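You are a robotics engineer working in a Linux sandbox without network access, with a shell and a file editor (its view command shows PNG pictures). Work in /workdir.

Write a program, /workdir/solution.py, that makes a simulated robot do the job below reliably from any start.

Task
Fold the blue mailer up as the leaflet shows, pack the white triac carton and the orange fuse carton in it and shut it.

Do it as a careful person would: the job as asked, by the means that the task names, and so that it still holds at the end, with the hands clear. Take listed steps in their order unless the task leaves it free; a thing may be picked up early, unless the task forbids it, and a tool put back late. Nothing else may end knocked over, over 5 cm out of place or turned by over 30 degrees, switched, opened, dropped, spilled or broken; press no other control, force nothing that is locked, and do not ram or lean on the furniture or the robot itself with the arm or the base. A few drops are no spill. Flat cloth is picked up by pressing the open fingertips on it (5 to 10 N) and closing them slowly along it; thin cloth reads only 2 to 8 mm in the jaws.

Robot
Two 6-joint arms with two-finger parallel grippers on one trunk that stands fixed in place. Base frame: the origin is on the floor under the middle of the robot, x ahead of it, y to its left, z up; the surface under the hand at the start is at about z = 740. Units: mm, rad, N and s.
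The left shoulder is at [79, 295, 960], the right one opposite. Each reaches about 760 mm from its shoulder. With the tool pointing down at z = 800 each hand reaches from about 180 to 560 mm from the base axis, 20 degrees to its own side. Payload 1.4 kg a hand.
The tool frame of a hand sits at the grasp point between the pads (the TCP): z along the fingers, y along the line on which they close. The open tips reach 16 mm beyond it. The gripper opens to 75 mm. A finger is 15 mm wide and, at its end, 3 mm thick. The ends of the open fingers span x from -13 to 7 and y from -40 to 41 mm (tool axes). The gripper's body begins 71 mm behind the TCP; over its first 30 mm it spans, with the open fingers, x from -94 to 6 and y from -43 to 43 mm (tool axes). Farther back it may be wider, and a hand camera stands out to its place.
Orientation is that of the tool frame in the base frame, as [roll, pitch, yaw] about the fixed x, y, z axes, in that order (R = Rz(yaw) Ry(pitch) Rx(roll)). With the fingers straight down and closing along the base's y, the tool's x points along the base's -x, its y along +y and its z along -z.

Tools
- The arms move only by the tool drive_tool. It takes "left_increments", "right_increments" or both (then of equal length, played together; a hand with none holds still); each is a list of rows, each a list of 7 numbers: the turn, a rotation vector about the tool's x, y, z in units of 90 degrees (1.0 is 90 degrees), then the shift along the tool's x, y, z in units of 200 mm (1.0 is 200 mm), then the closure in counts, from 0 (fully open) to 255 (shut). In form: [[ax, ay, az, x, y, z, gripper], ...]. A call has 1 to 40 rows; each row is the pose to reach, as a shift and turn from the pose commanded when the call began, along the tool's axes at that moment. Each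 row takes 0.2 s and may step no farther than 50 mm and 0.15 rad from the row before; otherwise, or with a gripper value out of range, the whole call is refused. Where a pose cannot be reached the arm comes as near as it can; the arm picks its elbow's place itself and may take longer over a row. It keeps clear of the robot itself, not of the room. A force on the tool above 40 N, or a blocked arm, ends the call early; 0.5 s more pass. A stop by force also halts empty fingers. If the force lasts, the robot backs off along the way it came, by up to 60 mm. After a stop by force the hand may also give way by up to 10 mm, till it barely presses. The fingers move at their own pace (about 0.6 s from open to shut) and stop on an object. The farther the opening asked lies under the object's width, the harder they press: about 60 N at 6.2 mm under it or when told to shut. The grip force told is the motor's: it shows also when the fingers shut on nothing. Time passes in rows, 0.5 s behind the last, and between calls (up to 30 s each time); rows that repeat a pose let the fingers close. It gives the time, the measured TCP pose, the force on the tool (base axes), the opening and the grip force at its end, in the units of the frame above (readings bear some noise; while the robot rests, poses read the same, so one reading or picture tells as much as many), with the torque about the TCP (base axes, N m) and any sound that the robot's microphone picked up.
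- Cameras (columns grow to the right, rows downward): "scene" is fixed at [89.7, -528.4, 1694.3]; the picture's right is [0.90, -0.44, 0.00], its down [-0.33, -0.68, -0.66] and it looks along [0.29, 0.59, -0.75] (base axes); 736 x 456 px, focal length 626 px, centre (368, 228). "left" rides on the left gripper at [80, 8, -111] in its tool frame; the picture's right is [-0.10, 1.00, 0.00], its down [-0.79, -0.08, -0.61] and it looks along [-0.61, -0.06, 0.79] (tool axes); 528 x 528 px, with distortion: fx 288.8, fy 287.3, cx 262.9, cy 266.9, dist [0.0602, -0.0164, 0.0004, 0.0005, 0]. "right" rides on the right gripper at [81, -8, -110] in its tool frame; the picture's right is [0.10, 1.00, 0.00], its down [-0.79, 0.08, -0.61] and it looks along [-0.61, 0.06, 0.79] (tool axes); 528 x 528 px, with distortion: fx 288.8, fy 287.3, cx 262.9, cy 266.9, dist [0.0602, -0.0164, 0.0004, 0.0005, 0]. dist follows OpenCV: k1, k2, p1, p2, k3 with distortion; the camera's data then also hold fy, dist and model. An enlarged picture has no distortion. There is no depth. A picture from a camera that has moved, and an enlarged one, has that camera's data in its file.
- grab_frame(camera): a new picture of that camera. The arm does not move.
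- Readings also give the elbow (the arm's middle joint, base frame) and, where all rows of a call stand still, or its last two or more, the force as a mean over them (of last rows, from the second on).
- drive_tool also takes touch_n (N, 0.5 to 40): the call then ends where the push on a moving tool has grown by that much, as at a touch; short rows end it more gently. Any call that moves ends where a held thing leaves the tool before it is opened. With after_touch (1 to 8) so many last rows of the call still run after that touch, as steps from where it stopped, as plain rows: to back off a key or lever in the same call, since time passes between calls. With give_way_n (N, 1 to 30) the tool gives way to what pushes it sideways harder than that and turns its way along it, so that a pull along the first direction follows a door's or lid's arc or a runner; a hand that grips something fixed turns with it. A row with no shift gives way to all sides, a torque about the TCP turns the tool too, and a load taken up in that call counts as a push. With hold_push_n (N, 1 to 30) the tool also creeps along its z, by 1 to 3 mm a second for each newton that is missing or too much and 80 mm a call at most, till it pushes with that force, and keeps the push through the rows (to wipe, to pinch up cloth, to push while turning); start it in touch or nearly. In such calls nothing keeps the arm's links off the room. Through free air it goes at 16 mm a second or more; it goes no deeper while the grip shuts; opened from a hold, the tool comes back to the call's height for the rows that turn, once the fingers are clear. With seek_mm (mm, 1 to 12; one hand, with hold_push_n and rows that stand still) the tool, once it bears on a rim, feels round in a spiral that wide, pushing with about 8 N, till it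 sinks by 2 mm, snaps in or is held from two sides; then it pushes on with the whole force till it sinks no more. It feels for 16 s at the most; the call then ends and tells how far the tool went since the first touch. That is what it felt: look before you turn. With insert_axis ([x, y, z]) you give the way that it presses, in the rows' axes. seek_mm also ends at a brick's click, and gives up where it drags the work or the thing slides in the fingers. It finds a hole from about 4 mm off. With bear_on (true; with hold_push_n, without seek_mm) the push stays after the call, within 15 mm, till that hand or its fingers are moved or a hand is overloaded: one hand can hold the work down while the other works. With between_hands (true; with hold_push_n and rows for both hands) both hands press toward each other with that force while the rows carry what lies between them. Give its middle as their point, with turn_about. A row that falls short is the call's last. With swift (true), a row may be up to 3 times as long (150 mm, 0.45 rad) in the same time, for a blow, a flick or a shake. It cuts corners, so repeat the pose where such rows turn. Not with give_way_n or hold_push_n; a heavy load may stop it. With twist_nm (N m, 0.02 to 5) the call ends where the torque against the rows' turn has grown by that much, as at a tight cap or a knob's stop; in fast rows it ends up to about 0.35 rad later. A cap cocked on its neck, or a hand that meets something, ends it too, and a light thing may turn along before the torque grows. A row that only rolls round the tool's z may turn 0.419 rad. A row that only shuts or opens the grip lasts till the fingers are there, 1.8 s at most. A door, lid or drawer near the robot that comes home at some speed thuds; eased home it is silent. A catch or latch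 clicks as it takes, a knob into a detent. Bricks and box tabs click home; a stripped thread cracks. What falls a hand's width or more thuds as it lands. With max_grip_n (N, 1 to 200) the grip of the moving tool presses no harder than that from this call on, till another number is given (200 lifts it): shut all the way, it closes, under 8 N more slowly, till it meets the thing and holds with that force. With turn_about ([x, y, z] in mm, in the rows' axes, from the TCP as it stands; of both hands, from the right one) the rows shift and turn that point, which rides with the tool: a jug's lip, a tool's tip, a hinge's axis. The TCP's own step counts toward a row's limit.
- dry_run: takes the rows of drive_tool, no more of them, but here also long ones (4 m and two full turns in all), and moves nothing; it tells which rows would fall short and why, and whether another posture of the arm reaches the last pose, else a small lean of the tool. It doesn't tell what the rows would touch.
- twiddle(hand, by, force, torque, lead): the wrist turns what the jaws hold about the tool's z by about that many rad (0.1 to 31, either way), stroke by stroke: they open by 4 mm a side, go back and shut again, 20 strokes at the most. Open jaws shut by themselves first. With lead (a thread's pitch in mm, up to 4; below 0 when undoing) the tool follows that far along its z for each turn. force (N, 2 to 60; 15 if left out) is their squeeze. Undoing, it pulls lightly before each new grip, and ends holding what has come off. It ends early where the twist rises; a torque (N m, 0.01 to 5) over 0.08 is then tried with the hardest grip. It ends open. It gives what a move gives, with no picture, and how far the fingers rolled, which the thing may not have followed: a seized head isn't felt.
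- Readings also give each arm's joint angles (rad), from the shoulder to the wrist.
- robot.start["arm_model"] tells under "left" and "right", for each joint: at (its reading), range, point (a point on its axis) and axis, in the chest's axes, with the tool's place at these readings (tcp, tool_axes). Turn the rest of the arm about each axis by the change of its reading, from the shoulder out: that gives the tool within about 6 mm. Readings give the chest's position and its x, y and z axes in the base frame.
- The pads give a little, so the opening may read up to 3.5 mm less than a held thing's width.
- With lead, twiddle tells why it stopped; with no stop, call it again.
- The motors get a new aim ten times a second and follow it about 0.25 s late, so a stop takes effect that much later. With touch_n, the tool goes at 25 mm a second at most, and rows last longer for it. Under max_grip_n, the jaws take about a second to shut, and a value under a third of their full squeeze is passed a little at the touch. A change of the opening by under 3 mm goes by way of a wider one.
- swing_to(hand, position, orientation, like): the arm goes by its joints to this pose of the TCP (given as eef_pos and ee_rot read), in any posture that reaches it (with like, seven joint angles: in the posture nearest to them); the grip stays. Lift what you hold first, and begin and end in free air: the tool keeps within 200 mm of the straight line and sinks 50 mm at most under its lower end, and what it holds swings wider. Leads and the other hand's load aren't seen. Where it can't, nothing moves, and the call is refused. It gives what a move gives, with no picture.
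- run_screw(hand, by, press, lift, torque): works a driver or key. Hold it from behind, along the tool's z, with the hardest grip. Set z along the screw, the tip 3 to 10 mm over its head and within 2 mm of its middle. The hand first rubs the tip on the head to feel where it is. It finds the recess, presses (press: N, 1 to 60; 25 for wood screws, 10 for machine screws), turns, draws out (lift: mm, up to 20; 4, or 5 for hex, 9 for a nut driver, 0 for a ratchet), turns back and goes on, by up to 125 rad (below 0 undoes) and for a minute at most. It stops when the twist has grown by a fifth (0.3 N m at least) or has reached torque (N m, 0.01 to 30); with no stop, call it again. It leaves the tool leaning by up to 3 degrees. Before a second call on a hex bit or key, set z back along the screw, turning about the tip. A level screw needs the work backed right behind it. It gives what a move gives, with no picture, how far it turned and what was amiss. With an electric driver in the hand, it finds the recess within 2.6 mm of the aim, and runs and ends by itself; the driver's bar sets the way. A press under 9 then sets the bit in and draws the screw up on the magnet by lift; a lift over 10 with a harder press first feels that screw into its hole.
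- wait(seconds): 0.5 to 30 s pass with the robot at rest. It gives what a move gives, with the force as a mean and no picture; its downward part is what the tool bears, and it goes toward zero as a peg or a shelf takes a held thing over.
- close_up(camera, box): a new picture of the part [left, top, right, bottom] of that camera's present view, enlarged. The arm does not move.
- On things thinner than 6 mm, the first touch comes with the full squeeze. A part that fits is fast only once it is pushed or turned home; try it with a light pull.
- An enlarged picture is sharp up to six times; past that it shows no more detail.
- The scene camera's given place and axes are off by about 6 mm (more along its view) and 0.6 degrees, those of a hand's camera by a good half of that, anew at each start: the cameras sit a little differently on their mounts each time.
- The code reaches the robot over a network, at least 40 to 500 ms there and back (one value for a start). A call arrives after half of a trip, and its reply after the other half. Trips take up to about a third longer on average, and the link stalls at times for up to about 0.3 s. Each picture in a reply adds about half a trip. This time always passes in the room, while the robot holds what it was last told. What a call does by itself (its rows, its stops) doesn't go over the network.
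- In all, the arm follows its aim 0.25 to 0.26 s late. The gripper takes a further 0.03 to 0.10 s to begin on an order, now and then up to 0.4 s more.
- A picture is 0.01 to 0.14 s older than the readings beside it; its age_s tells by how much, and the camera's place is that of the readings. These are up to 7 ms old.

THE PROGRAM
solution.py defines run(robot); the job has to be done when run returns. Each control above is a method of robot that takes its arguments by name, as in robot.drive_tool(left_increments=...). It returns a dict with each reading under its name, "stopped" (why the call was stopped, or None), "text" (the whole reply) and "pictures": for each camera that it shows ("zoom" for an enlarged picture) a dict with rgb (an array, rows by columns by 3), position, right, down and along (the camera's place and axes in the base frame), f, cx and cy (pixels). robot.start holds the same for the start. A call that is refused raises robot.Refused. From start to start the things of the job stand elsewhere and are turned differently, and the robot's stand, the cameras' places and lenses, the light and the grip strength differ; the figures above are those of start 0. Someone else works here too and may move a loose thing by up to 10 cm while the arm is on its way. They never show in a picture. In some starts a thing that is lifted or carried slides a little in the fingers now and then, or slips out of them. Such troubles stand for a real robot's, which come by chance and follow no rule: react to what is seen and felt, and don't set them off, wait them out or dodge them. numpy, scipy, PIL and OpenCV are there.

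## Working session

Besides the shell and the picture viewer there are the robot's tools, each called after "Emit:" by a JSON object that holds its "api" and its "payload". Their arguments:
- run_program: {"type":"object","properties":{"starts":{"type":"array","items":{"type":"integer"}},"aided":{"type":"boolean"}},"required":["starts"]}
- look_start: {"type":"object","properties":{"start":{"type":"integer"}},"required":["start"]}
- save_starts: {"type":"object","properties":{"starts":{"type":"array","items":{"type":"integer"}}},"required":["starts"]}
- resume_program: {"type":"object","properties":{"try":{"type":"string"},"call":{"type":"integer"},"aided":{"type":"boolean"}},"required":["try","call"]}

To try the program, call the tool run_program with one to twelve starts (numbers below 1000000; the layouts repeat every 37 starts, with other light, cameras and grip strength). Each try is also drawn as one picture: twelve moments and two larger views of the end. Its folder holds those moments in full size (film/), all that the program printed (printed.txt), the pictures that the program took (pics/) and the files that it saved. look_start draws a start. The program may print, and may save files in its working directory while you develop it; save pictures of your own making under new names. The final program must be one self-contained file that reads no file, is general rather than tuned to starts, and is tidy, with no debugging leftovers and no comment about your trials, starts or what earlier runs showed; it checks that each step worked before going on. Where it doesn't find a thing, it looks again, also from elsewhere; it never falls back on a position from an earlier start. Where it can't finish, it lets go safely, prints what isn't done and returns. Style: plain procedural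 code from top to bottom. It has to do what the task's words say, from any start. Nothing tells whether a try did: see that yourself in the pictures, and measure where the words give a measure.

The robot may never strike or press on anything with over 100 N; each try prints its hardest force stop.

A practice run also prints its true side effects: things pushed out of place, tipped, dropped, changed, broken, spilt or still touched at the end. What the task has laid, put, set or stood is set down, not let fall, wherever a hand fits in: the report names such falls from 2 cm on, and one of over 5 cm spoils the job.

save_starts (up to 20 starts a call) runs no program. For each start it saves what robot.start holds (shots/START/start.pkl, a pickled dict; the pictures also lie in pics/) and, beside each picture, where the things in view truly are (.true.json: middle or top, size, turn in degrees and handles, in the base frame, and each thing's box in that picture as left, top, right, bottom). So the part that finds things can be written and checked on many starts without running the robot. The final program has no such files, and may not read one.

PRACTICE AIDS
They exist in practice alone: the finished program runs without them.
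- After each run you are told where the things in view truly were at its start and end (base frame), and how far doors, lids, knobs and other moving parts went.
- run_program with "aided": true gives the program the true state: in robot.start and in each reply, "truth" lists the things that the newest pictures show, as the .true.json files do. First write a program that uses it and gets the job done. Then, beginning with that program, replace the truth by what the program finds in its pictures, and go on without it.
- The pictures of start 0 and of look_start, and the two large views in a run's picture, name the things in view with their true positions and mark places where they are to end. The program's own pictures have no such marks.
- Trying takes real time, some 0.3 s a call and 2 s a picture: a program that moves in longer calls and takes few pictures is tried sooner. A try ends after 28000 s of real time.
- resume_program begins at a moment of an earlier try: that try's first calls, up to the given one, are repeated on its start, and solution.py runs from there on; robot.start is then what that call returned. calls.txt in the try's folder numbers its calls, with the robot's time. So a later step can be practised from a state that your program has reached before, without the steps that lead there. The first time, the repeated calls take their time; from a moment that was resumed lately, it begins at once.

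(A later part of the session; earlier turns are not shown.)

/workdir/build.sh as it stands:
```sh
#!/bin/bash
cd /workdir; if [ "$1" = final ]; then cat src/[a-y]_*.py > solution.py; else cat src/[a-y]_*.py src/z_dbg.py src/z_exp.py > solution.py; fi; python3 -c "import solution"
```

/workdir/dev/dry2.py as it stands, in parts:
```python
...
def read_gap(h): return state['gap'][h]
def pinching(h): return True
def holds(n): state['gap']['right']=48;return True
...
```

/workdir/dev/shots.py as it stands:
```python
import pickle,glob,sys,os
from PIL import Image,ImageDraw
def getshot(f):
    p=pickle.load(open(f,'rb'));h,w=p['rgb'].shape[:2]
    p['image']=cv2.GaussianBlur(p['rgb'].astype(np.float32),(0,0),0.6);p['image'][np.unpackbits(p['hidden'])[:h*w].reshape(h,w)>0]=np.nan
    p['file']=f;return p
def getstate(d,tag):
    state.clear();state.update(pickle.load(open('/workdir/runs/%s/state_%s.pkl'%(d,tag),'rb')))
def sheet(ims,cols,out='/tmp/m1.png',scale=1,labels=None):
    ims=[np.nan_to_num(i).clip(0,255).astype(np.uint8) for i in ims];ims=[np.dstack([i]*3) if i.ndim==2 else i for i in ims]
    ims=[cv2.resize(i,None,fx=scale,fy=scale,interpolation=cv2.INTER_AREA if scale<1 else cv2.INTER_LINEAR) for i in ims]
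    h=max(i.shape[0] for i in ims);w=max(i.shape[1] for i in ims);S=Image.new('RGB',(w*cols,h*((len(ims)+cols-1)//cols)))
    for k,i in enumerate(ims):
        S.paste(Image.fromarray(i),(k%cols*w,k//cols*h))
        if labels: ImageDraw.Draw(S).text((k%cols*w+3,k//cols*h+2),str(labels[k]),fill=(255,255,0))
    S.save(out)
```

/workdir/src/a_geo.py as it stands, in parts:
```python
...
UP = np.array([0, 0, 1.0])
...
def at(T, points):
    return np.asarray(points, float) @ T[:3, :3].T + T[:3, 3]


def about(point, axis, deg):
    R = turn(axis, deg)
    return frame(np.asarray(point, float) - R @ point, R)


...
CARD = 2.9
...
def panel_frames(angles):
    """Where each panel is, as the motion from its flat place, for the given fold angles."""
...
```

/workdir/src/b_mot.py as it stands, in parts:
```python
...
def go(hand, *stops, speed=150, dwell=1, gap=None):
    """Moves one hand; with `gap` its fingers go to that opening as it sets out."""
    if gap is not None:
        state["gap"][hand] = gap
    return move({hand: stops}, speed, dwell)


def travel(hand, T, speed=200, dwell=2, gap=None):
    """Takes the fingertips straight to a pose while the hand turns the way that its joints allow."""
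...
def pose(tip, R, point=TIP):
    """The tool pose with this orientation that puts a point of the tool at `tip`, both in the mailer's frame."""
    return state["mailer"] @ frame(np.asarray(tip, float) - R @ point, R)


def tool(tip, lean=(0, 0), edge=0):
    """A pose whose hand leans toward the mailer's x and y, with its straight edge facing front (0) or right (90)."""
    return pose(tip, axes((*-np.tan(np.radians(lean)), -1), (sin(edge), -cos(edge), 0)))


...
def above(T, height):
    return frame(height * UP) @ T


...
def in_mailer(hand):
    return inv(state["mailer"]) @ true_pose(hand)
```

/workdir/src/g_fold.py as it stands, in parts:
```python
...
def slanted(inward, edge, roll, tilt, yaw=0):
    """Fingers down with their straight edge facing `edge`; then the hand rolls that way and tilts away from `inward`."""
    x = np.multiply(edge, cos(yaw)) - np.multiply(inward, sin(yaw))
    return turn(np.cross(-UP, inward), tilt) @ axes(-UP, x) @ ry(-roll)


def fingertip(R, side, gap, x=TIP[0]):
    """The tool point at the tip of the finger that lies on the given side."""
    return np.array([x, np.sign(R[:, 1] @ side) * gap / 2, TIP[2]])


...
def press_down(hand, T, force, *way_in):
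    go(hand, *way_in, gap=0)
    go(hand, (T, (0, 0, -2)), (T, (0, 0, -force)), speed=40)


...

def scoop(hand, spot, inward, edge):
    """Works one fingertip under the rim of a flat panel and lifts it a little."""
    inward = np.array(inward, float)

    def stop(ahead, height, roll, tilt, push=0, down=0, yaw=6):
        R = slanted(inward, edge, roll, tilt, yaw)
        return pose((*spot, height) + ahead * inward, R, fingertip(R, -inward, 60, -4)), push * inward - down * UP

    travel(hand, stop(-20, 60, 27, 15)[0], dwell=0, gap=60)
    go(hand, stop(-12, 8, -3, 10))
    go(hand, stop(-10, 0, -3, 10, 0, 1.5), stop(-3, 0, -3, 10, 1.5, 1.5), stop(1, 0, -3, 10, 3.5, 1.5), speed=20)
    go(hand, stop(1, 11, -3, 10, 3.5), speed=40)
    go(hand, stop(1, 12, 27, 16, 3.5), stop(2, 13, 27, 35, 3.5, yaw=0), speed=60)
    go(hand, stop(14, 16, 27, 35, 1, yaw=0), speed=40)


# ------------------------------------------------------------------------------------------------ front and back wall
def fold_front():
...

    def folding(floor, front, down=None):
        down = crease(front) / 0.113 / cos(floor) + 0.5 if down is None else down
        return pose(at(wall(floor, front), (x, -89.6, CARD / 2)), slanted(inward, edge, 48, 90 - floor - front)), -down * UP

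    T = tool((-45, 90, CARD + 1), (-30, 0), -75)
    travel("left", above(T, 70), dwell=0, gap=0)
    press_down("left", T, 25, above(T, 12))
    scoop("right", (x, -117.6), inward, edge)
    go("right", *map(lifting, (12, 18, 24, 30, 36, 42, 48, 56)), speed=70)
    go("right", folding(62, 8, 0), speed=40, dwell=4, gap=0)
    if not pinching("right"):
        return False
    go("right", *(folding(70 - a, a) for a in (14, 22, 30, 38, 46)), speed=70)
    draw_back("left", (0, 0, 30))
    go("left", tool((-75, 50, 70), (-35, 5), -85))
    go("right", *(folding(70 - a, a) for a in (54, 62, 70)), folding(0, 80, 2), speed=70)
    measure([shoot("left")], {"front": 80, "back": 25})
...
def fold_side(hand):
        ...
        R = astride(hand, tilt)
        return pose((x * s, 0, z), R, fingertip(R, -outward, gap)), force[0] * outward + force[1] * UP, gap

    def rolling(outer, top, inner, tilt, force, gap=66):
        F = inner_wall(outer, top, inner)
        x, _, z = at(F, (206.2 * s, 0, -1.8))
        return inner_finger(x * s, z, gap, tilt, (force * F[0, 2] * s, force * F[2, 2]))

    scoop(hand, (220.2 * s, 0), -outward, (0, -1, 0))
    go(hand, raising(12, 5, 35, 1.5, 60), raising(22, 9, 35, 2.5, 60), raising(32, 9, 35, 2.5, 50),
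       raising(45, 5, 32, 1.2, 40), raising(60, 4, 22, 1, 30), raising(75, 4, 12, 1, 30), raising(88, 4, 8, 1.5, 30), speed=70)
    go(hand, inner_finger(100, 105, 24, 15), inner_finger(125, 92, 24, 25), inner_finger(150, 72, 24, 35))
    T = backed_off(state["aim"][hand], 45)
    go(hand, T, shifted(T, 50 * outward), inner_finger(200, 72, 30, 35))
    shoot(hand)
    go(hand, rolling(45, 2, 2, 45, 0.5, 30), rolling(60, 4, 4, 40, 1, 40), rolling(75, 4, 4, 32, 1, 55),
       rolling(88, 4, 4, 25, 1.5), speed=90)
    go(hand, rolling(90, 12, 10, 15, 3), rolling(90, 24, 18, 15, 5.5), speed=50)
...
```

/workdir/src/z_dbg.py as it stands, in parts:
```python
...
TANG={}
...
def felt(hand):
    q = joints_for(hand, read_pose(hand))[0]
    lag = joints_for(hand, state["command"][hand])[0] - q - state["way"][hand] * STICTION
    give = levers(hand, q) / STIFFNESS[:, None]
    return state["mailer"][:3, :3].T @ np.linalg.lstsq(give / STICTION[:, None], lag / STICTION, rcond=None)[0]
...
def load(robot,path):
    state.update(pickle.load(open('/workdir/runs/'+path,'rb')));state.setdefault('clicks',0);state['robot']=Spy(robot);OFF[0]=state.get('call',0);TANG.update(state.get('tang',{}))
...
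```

Emit:
{"api": "resume_program", "payload": {"try": "046_start0", "call": 182, "aided": true}}

```text
start 0: the program ran to its end; ended at 394 s after 41 calls; force stops 0; side effects: order box back is still touched; picture: runs/051_start0/film.png
truly, at the start (base frame, mm): blue mailer middle [379.0, 131.0, 741.0], turned -107.0 degrees; blue mailer inside top [383.0, 130.0, 743.0], turned -107.0 degrees; orange fuse carton middle [470.0, -114.0, 749.0], turned -42.0 degrees; blue mailer left front ear middle [331.0, 266.0, 741.0], turned to -0.0 degrees (shut 90.0, open 0.0); cartridge fuse middle [369.0, -580.0, 751.0], turned -90.0 degrees; blue mailer front wall middle [296.0, 157.0, 741.0], turned to 0.0 degrees (shut 90.0, open 0.0); cartridge fuse middle [413.0, -580.0, 751.0], turned -90.0 degrees; fuse rest middle [390.0, -580.0, 745.0], turned -90.0 degrees; scrap tray middle [335.0, -405.0, 751.0], turned -90.0 degrees; blue mailer left outer wall middle [415.0, 250.0, 741.0], turned to -0.0 degrees (shut 90.0, open 0.0); blue mailer left wall top middle [425.0, 282.0, 741.0], turned to 0.0 degrees (shut 90.0, open 0.0); ring choke middle [365.0, -650.0, 746.0], turned -90.0 degrees; blue mailer left inner wall middle [435.0, 314.0, 741.0], turned to 0.0 degrees (shut 90.0, open 0.0); blue mailer left back ear middle [495.0, 216.0, 741.0], turned to 0.0 degrees (shut 90.0, open 0.0); ring choke middle [425.0, -650.0, 746.0], turned -90.0 degrees; blue mailer back wall middle [462.0, 106.0, 741.0], turned to -0.0 degrees (shut 90.0, open 0.0)
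truly, at the end (base frame, mm): blue mailer middle [396.0, 121.0, 742.0], turned -89.0 degrees; white triac carton middle [546.0, -182.0, 749.0], turned 14.0 degrees; blue mailer inside top [400.0, 121.0, 743.0], turned -89.0 degrees; orange fuse carton middle [508.0, -113.0, 749.0], turned 23.0 degrees; blue mailer back wall middle [484.0, 122.0, 741.0], turned to 0.2 degrees (shut 90.0, open 0.0); blue mailer left back ear middle [481.0, 237.0, 742.0], turned to 0.2 degrees (shut 90.0, open 0.0); blue mailer right front ear middle [312.0, 5.0, 742.0], turned to -0.0 degrees (shut 90.0, open 0.0); blue mailer front wall middle [310.0, 120.0, 742.0], turned to 0.6 degrees (shut 90.0, open 0.0); blue mailer lid middle [569.0, 123.0, 742.0], turned to 0.1 degrees (shut 90.0, open 0.0); blue mailer left lid wing middle [568.0, 228.0, 742.0], turned to 0.4 degrees (shut 90.0, open 0.0); blue mailer left outer wall middle [395.0, 245.0, 742.0], turned to 0.4 degrees (shut 90.0, open 0.0); blue mailer left wall top middle [394.0, 279.0, 742.0], turned to 0.2 degrees (shut 90.0, open 0.0); blue mailer right outer wall middle [398.0, -3.0, 742.0], turned to 0.3 degrees (shut 90.0, open 0.0); blue mailer right wall top middle [399.0, -37.0, 742.0], turned to 0.4 degrees (shut 90.0, open 0.0); blue mailer left inner wall middle [394.0, 312.0, 743.0], turned to -0.0 degrees (shut 90.0, open 0.0); blue mailer right back ear middle [484.0, 7.0, 742.0], turned to 0.1 degrees (shut 90.0, open 0.0)
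truly, parts that move: blue mailer left front ear turns from 90 (shut) to 0 (open) degrees: -0 at the start, -0 to -0 on the way, 0 at the end; blue mailer front wall turns from 90 (shut) to 0 (open) degrees: 0 at the start, -0.1 to 4.6 on the way, 0.6 at the end; blue mailer left outer wall turns from 90 (shut) to 0 (open) degrees: -0 at the start, -0 to 1.7 on the way, 0.4 at the end; blue mailer left wall top turns from 90 (shut) to 0 (open) degrees: 0 at the start, 0 to 0.2 on the way, 0.2 at the end; blue mailer left inner wall turns from 90 (shut) to 0 (open) degrees: 0 at the start, 0 to 0 on the way, -0 at the end; blue mailer left back ear turns from 90 (shut) to 0 (open) degrees: 0 at the start, 0 to 0.2 on the way, 0.2 at the end; blue mailer back wall turns from 90 (shut) to 0 (open) degrees: -0 at the start, -0 to 12.6 on the way, 0.2 at the end; blue mailer lid turns from 90 (shut) to 0 (open) degrees: 0 at the start, 0 to 0.1 on the way, 0.1 at the end
-- 5 3 10 -1
touch P 64.5 2.8 0.6 e 0.0 d 0.6 b 0.0 f 0.0 [ 4.5 -1.8]
0 P 64.4 3.3 1.4 e 0.3 d 1.1 b 0.1 f 0.0 [4.5 0.4]
1 P 64.5 3.6 2.6 e 1.5 d 1.1 b 0.5 f 0.0 [4.3 1.1]
2 P 64.7 3.4 6.1 e 5.2 d 1.0 b 1.7 f 0.0 [4.2 1.5]
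3 P 64.9 3.5 8.4 e 7.3 d 1.1 b 2.3 f 0.3 [4. 2.]
4 P 65.0 3.6 12.3 e 11.1 d 1.3 b 3.4 f 0.7 [4.1 2. ]
6 P 65.0 3.9 18.7 e 17.4 d 1.4 b 5.2 f 1.5 [4.1 2.2]
8 P 65.2 4.0 26.0 e 25.0 d 1.1 b 7.4 f 2.4 [4.2 1.8]
10 P 61.2 30.0 39.9 e 1.2 d 38.7 b 0.1 f 0.8 [0.7 1.7]
off P 61.9 -20.3 36.1 e 1.2 d 35.0 b 0.1 f 0.8 [-0.8  0.6]
-- 5 0 3 0
touch P 63.6 3.5 0.1 e -0.1 d 0.2 b 0.0 f -0.1 [ 4.3 -1.6]
0 P 63.5 4.2 0.8 e 0.2 d 0.6 b 0.1 f -0.1 [4.4 0.9]
1 P 63.9 4.6 2.5 e 2.0 d 0.5 b 0.7 f -0.1 [4.2 1.9]
2 P 63.9 4.7 5.4 e 4.8 d 0.7 b 1.6 f -0.1 [4.1 2.1]
3 P 64.0 4.5 9.1 e 8.5 d 0.5 b 2.7 f 0.3 [4.1 2.3]
4 P 64.2 4.6 12.2 e 11.4 d 0.8 b 3.5 f 0.7 [4.  2.5]
6 P 64.1 4.7 19.5 e 18.7 d 0.8 b 5.6 f 1.6 [4.1 2.5]
8 P 64.3 5.0 27.1 e 26.3 d 0.8 b 7.8 f 2.5 [4.2 2.1]
10 P 64.4 4.9 32.9 e 32.2 d 0.7 b 9.5 f 3.3 [4.3 2.5]
13 P 64.4 5.4 43.7 e 42.8 d 0.9 b 12.6 f 4.6 [4.6 1.5]
16 P 61.8 36.0 54.7 e 0.9 d 53.8 b 0.3 f 0.0 [0.8 2.3]
off P 61.9 -17.0 55.3 e 0.9 d 54.4 b 0.3 f 0.0 [-0.2  0.7]
-- 5 0 20 0
touch P 63.2 4.4 1.4 e 0.3 d 1.0 b 0.1 f 0.0 [ 4.5 -1.6]
0 P 63.1 4.8 1.7 e 0.3 d 1.4 b 0.1 f 0.0 [4.4 0.8]
1 P 63.5 4.7 4.3 e 2.7 d 1.5 b 0.9 f 0.0 [4.4 0.9]
2 P 63.2 4.9 7.7 e 6.3 d 1.4 b 2.0 f 0.2 [4.4 1. ]
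3 P 63.5 4.9 11.1 e 9.8 d 1.4 b 3.0 f 0.6 [4.3 1. ]
4 P 63.5 4.9 14.9 e 13.3 d 1.6 b 4.0 f 1.1 [4.2 1.4]
6 P 63.5 5.1 20.5 e 18.8 d 1.7 b 5.6 f 1.7 [4.  1.9]
8 P 63.6 5.2 26.8 e 25.4 d 1.4 b 7.5 f 2.5 [4.1 1.8]
10 P 62.7 25.6 38.8 e 1.2 d 37.5 b 0.2 f 0.6 [1.  2.1]
off P 64.5 -19.3 37.1 e 1.2 d 35.9 b 0.2 f 0.6 [-0.5 -0.6]
```

```bash
cd /workdir; cat > src/z_exp.py <<'E'
def trial(N,yaw,tilt,lift,x=62):
    inward,edge=np.array([0,1.,0]),(1,0,0);print('--',N,yaw,tilt,lift,x)
    def stop(ahead, height, roll, tilt, push=0, down=0, yaw=yaw):
        R = slanted(inward, edge, roll, tilt, yaw)
        return pose((x,-117.6, height) + ahead * inward, R, fingertip(R, -inward, 60, -4)), push * inward - down * UP
    def wall(floor, front):
        return about((0, 56.5, CARD / 2), (1, 0, 0), -floor) @ panel_frames({"front": front})["front"]
    def say(t):
        T=in_mailer('right');p,q=(at(T,fingertip(T[:3,:3],-inward,60,k)) for k in (-4,7));e=at(wall(TANG['back'],TANG['front']),(x,-117.6,0))
        print(t,'P %.1f %.1f %.1f e %.1f dP %.1f dQ %.1f'%(p[0],p[1]-e[1],p[2],e[2],p[2]-e[2],q[2]-e[2]),felt('right')[1:])
        return p[2]-e[2]<8
    travel('right', stop(-20, 35,-2,tilt)[0], dwell=0, gap=60);go('right', stop(-14, 8,-2,tilt))
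    go('right',stop(-12,0,-2,tilt,0,2),stop(-5,0,-2,tilt,1.5,2),stop(0,0,-2,tilt,N,2),speed=20);say('touch')
    go('right',stop(0,0.5,-2,tilt,N,0),stop(0,lift,-2,tilt,N,-0.5),speed=12);say('lift')
    go('right',stop(0,lift,14,tilt+3,N,-0.5),stop(0,lift,30,tilt+8,N,-0.5),speed=25);say('roll')
    go('right',stop(1,lift,30,35,N,-0.5,0),speed=40);say('tilt')
    go('right',stop(8,lift+14,27,35,N/2,-1.2,0),speed=40);say('up')
    go('right',stop(2,4,27,35,0,0,0),stop(-25,5,27,35,0,0,0),speed=40);print(TANG['blue mailer'])
def run(robot):
    load(robot,'046_start0/state_laid.pkl');VERBOSE[0]=False;global changes
    _c=changes;changes=lambda r:(_c(r),'')[1]
    T = tool((-45, 90, CARD + 1), (-30, 0), -75)
    travel("left", above(T, 70), dwell=0, gap=0)
    press_down("left", T, 25, above(T, 12))
    trial(7,6,5,8)
    trial(7,10,5,8,50)
    trial(6,3,5,8,40)
    trial(7,6,5,6,62)
    trial(5,6,5,8,62)
E
./build.sh
```

```text
(no output)
```

Emit:
{"api": "resume_program", "payload": {"try": "046_start0", "call": 182, "aided": true}}

```text
start 0: the program ran to its end; ended at 422 s after 43 calls; force stops 0; side effects: order box back is still touched; picture: runs/052_start0/film.png
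truly, at the start (base frame, mm): blue mailer middle [379.0, 131.0, 741.0], turned -107.0 degrees; blue mailer inside top [383.0, 130.0, 743.0], turned -107.0 degrees; orange fuse carton middle [470.0, -114.0, 749.0], turned -42.0 degrees; blue mailer left front ear middle [331.0, 266.0, 741.0], turned to -0.0 degrees (shut 90.0, open 0.0); cartridge fuse middle [369.0, -580.0, 751.0], turned -90.0 degrees; blue mailer front wall middle [296.0, 157.0, 741.0], turned to 0.0 degrees (shut 90.0, open 0.0); cartridge fuse middle [413.0, -580.0, 751.0], turned -90.0 degrees; fuse rest middle [390.0, -580.0, 745.0], turned -90.0 degrees; scrap tray middle [335.0, -405.0, 751.0], turned -90.0 degrees; blue mailer left outer wall middle [415.0, 250.0, 741.0], turned to -0.0 degrees (shut 90.0, open 0.0); blue mailer left wall top middle [425.0, 282.0, 741.0], turned to 0.0 degrees (shut 90.0, open 0.0); ring choke middle [365.0, -650.0, 746.0], turned -90.0 degrees; blue mailer left inner wall middle [435.0, 314.0, 741.0], turned to 0.0 degrees (shut 90.0, open 0.0); blue mailer left back ear middle [495.0, 216.0, 741.0], turned to 0.0 degrees (shut 90.0, open 0.0); ring choke middle [425.0, -650.0, 746.0], turned -90.0 degrees; blue mailer back wall middle [462.0, 106.0, 741.0], turned to -0.0 degrees (shut 90.0, open 0.0)
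truly, at the end (base frame, mm): blue mailer middle [402.0, 117.0, 742.0], turned -86.0 degrees; white triac carton middle [546.0, -182.0, 749.0], turned 14.0 degrees; blue mailer inside top [406.0, 117.0, 743.0], turned -86.0 degrees; orange fuse carton middle [508.0, -113.0, 749.0], turned 23.0 degrees; blue mailer back wall middle [489.0, 122.0, 741.0], turned to 0.3 degrees (shut 90.0, open 0.0); blue mailer left back ear middle [480.0, 237.0, 742.0], turned to 0.2 degrees (shut 90.0, open 0.0); blue mailer right front ear middle [325.0, -4.0, 743.0], turned to 0.0 degrees (shut 90.0, open 0.0); blue mailer front wall middle [316.0, 111.0, 743.0], turned to 1.2 degrees (shut 90.0, open 0.0); blue mailer lid middle [574.0, 128.0, 742.0], turned to 0.1 degrees (shut 90.0, open 0.0); blue mailer left lid wing middle [568.0, 232.0, 742.0], turned to 0.3 degrees (shut 90.0, open 0.0); blue mailer left outer wall middle [394.0, 240.0, 742.0], turned to 0.9 degrees (shut 90.0, open 0.0); blue mailer left wall top middle [392.0, 274.0, 743.0], turned to 0.2 degrees (shut 90.0, open 0.0); blue mailer right outer wall middle [411.0, -7.0, 742.0], turned to 0.6 degrees (shut 90.0, open 0.0); blue mailer left inner wall middle [389.0, 307.0, 743.0], turned to -0.0 degrees (shut 90.0, open 0.0); blue mailer right back ear middle [495.0, 8.0, 742.0], turned to 0.1 degrees (shut 90.0, open 0.0); blue mailer right wall top middle [413.0, -41.0, 743.0], turned to 0.3 degrees (shut 90.0, open 0.0)
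truly, parts that move: blue mailer left front ear turns from 90 (shut) to 0 (open) degrees: -0 at the start, -0 to -0 on the way, 0 at the end; blue mailer front wall turns from 90 (shut) to 0 (open) degrees: 0 at the start, -0.1 to 2.6 on the way, 1.2 at the end; blue mailer left outer wall turns from 90 (shut) to 0 (open) degrees: -0 at the start, -0 to 1.2 on the way, 0.9 at the end; blue mailer left wall top turns from 90 (shut) to 0 (open) degrees: 0 at the start, 0 to 0.2 on the way, 0.2 at the end; blue mailer left inner wall turns from 90 (shut) to 0 (open) degrees: 0 at the start, 0 to 0 on the way, -0 at the end; blue mailer left back ear turns from 90 (shut) to 0 (open) degrees: 0 at the start, 0 to 0.2 on the way, 0.2 at the end; blue mailer back wall turns from 90 (shut) to 0 (open) degrees: -0 at the start, -0 to 8.2 on the way, 0.3 at the end; blue mailer left lid wing turns from 90 (shut) to 0 (open) degrees: 0 at the start, 0 to 0.3 on the way, 0.3 at the end
-- 7 6 5 8 62
touch P 66.5 5.7 0.2 e -0.1 dP 0.3 dQ 0.7 [ 6.1 -2.2]
lift P 67.2 6.4 6.0 e 5.1 dP 1.0 dQ 1.4 [5.9 0.6]
roll P 52.4 44.0 30.3 e 1.3 dP 29.0 dQ 22.9 [0.3 1. ]
tilt P 59.9 33.1 28.3 e 1.3 dP 27.0 dQ 22.5 [ 1.2 -0.6]
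up P 59.2 29.3 35.5 e 1.3 dP 34.1 dQ 29.9 [-1.1  0.5]
[400. 119. 742. -88.   0.]
-- 7 10 5 8 50
touch P 50.6 10.3 0.4 e -0.1 dP 0.5 dQ 0.6 [ 5.6 -1.9]
lift P 50.9 10.9 7.2 e 6.5 dP 0.7 dQ 0.9 [5.3 1. ]
roll P 51.4 12.2 10.4 e 10.4 dP 0.0 dQ -5.7 [5.4 1. ]
tilt P 52.5 15.1 13.1 e 16.5 dP -3.3 dQ -7.8 [2.1 3.3]
up P 51.4 13.4 24.4 e 27.6 dP -3.2 dQ -7.3 [0.5 3.5]
[401. 118. 742. -87.   0.]
-- 6 3 5 8 40
touch P 42.3 10.7 0.4 e 2.2 dP -1.8 dQ -1.5 [ 4.2 -0.2]
lift P 42.1 11.2 7.0 e 8.3 dP -1.3 dQ -1.0 [4.4 1.7]
roll P 40.9 12.3 10.4 e 13.4 dP -3.0 dQ -8.5 [4.3 1. ]
tilt P 41.1 14.6 14.9 e 18.5 dP -3.6 dQ -8.1 [2.3 2. ]
up P 40.6 12.9 24.2 e 27.6 dP -3.4 dQ -7.5 [0.  3.7]
[401. 118. 742. -87.   0.]
-- 7 6 5 6 62
touch P 62.6 12.9 0.6 e 1.9 dP -1.2 dQ -1.1 [ 4.9 -0.5]
lift P 62.8 13.3 5.7 e 6.7 dP -1.0 dQ -0.8 [4.9 1.6]
roll P 62.2 15.2 10.3 e 13.1 dP -2.9 dQ -8.5 [4.6 1.3]
tilt P 62.8 17.2 13.1 e 16.7 dP -3.6 dQ -8.0 [1.7 3.5]
up P 61.8 15.8 23.5 e 26.9 dP -3.4 dQ -7.5 [-0.   3.9]
[402. 117. 742. -86.   0.]
-- 5 6 5 8 62
touch P 64.3 13.0 0.4 e 1.8 dP -1.4 dQ -1.2 [ 3.  -0.4]
lift P 64.3 13.1 7.6 e 8.5 dP -0.9 dQ -0.7 [2.9 2.2]
roll P 63.1 14.5 11.0 e 13.6 dP -2.6 dQ -8.2 [2.6 1.4]
tilt P 64.1 15.8 14.7 e 17.0 dP -2.2 dQ -6.6 [1.  2.3]
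up P 63.0 14.8 24.1 e 25.9 dP -1.7 dQ -5.9 [-1.2  4. ]
[402. 117. 742. -86.   0.]
```

```bash
cd /workdir; python3 - <<'E'
p='src/g_fold.py';s=open(p).read()
old=s[s.index("def scoop("):s.index("# ------------------------------------------------------------------------------------------------ front and back wall")]
new='''def scoop(hand, spot, inward, edge, push):
    """Works one fingertip under the rim of a flat panel: one corner of the tip lifts the rim by friction, and a roll
    of the hand dips the other corner under it. Tells whether the finger stayed on the rim."""
    inward = np.array(inward, float)

    def stop(ahead, height, roll, tilt, force=(0, 0), yaw=8):
        R = slanted(inward, edge, roll, tilt, yaw)
        return (pose((*spot, height) + ahead * inward, R, fingertip(R, -inward, 60, -4)),
                force[0] * inward + force[1] * UP)

    travel(hand, stop(-20, 60, 27, 15)[0], dwell=0, gap=60)
    for more in (0, 0, 0.5, 1, 1):
        pushing = push + more
        go(hand, stop(-14, 8, -2, 5))
        go(hand, stop(-12, 0, -2, 5, (0, -2)), stop(-5, 0, -2, 5, (1.5, -2)), stop(0, 0, -2, 5, (pushing, -2)), speed=20)
        go(hand, stop(0, 0.5, -2, 5, (pushing, 0)), stop(0, 8, -2, 5, (pushing, 0.5)), speed=12)
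        go(hand, stop(0, 8, 30, 13, (pushing, 0.5)), speed=25)
        T = in_mailer(hand)
        if (at(T, fingertip(T[:3, :3], -inward, 60, -4)) - (*spot, 0)) @ inward < 2.8 * pushing:
            go(hand, stop(1, 8, 30, 35, (pushing, 0.5), 0), stop(8, 20, 27, 35, (2, 1), 0), speed=40)
            return True
        go(hand, stop(-20, 25, 15, 10))
    return False


'''
s=s.replace(old,new)
s=s.replace('''    scoop("right", (x, -117.6), inward, edge)
''','''    if not scoop("right", (x, -117.6), inward, edge, 5):
        return False
''')
s=s.replace('''    scoop(hand, (220.2 * s, 0), -outward, (0, -1, 0))
''','''    if not scoop(hand, (220.2 * s, 0), -outward, (0, -1, 0), 3.5):
        return False
''')
s=s.replace("T = tool((-45, 90, CARD + 1), (-30, 0), -75)","T = tool((10, 92, CARD + 1), (-38, 4), -80)")
open(p,'w').write(s)
E
sed -i 's/def pinching(h): return True/def pinching(h): return True\nstate_clicks=0/' dev/dry2.py; tail -12 dev/dry2.py; cat dev/check.py | head -60
```

```text
def dry(fn,place,limit=7):
    class R: pass
    r=R();r.start=pickle.load(open('/workdir/shots/0/start.pkl','rb'));state.clear();begin(r);state['mailer']=planar(place);REC.clear()
    state['cartons']={'white':planar((517,-114,22)),'orange':planar((359,-254,9))}
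    fn()
    for t,R in REC.items():
        bad=sorted((v,k) for k,v in R.items() if v<limit)
        if bad: print(t,'|',' '.join('%s %.0f'%(k,v) for v,k in bad[:3]))
def whole():
    rest('left');rest('right');fold_box();pack();close_box()
if __name__=='__main__':
    for p in eval(sys.argv[1]): print(p);dry(whole,p)
import os;os.environ['OMP_NUM_THREADS']=os.environ['OPENBLAS_NUM_THREADS']='1'
# offline reach / clearance checker (development only)
exec(open('/workdir/dev/geo.py').read())
from scipy.spatial.distance import cdist
np.set_printoptions(precision=0,suppress=True,linewidth=170)
TIP=np.array([1.5,0,16.])
def seg(a,b,r=0,step=7):
    a,b=np.array(a,float),np.array(b,float);n=max(2,int(np.linalg.norm(b-a)/step)+1)
    return [(*(a+(b-a)*t),r) for t in np.linspace(0,1,n)]
def poly(P,r=0): return [p for a,b in zip(P,P[1:]) for p in seg(a,b,r)]
_G={}
def gripper(gap):
    if gap in _G: return _G[gap]
    f=[]
    for s in (-1,1):
        g=gap/2
        for line in ([(7,0,16),(7,0,-63)],[(7,1.8,16),(7,7,-13),(7,23.3,-52),(7,23.3,-63)],
                     [(-4,0,16),(-43,2,-25),(-72,2,-45),(-94,2,-51),(-94,2,-63)],[(-4,1.8,16),(-12,7,-13),(-30,23,-52),(-94,12,-58)],[(-43,6,-25),(-30,23,-52)]):
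            f+=poly([(x,s*(g+y),z) for x,y,z in line])
    b=[]
    for z in (-63,-87): b+=poly([(6,-43,z),(6,43,z),(-95,43,z),(-95,-43,z),(6,-43,z)])
    b+=seg((-44,0,-100),(-44,0,-166),29,15)
    c=seg((-16,0,-120),(70,0,-120),9,12)+[(86,0,-120,24)]
    _G[gap]=(np.array(f),np.array(b),np.array(c));return _G[gap]
def body(hand,T,gap):
    q,m=joints_for(hand,T);fr=arm_frames(hand,q)
    parts={}
    for n,p in zip(('finger','rails','cam'),gripper(gap)): parts[n]=np.c_[at(T,p[:,:3]),p[:,3]]
    parts['wrist']=np.array(seg(at(fr[3],(235,0,250)),at(fr[3],(310,0,250)),31,15)+seg(at(fr[3],(300,0,250)),at(fr[3],(265,0,324)),30,15)+seg(at(fr[2],(265,0,324)),at(fr[2],(20,0,324)),33,25))
    G=at(T,(-44,0,-70));S=[at(fr[1],(20,0,0)),at(fr[2],(20,0,264)),at(fr[3],(265,0,324)),at(fr[4],(265,0,250)),G]
    global CAPS;CAPS=np.array([p for a,b in zip(S,S[1:]) for p in seg(a,b,76,20)]+seg(G,T[:3,3],48,15))
    return parts,q,m
def poly_dist(P,outline):
    O=np.array(outline,float);A,B=O,np.roll(O,-1,0);d=B-A
    t=np.clip(((P[:,None,:2]-A)*d).sum(-1)/np.maximum((d*d).sum(-1),1e-9),0,1)
    e=np.linalg.norm(P[:,None,:2]-A-t[...,None]*d,axis=-1).min(1)
    y=P[:,None,1];cross=((A[:,1]>y)!=(B[:,1]>y))&(P[:,None,0]<A[:,0]+(y-A[:,1])*d[:,0]/np.where(d[:,1]==0,1e-9,d[:,1]))
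    e[cross.sum(1)%2==1]=0
    return np.hypot(e,np.maximum(np.abs(P[:,2]-CARD/2)-CARD/2,0))
def short(n): return n.replace('left ','L').replace('right ','R').replace(' ','')
_F={}
BOX={n:(np.min(p[3],0),np.max(p[3],0)) for n,p in PANELS.items()}
def frames_for(angles):
    key=tuple(sorted(angles.items()))
    if key not in _F:
        W=about((0,56.5,1.45),(1,0,0),-angles.get('tilt',0));_F[key]={k:inv(W@v) for k,v in panel_frames(angles).items()}
    return _F[key]
_C={}
def against_panels(pn,Q,r,tipish,fr,touch,out):
    for n,Fi in fr.items():
        if n not in touch and abs(Fi[2,2]-1)<1e-6 and abs(Fi[2,3])<1e-6: continue
        L=at(Fi,Q);lo,hi=BOX[n]
        rough=np.sqrt((np.maximum(np.maximum(lo-L[:,:2],L[:,:2]-hi),0)**2).sum(1)+np.maximum(np.abs(L[:,2]-CARD/2)-CARD/2,0)**2)-r
        if n in touch and pn=='finger': rough=np.where(tipish,99,rough)
        m=rough<min(45,rough.min()+15)
        if not m.any(): continue
        out[pn+'-'+short(n)]=(poly_dist(L[m],PANELS[n][3])-r[m]).min()+(6 if n in touch and pn=='finger' else 0)
def clear(M,hand,Tm,gap,angles,touch=(),near=22):
    T=M@Tm;parts,q,m=body(hand,T,gap);out={'joint':m*100};caps=CAPS
    fr=frames_for(angles);Mi=inv(M);key=(np.round(Tm,3).tobytes(),gap,id(fr),tuple(touch));known=key in _C
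```

```bash
cd /workdir; ./build.sh final; cat > /tmp/v.py <<'E'
exec(open('/workdir/solution.py').read());exec(open('/workdir/dev/shots.py').read())
fs=[f for f in sorted(glob.glob('runs/046_start17/shot*.pkl')) if 178<int(f[-7:-4])<280]+sorted(glob.glob('runs/049_start17/shot*.pkl'))+sorted(glob.glob('runs/046_start17/shot4*.pkl'))[:2]
ps=[getshot(f) for f in fs];ps=ps[:5]+ps[6:]
sheet([p['rgb']*1.2 for p in ps],4,scale=0.62,labels=[p['file'][5:8]+p['file'][-7:-4]+p['where'] for p in ps])
E
python3 /tmp/v.py
```

```text
(no output)
```

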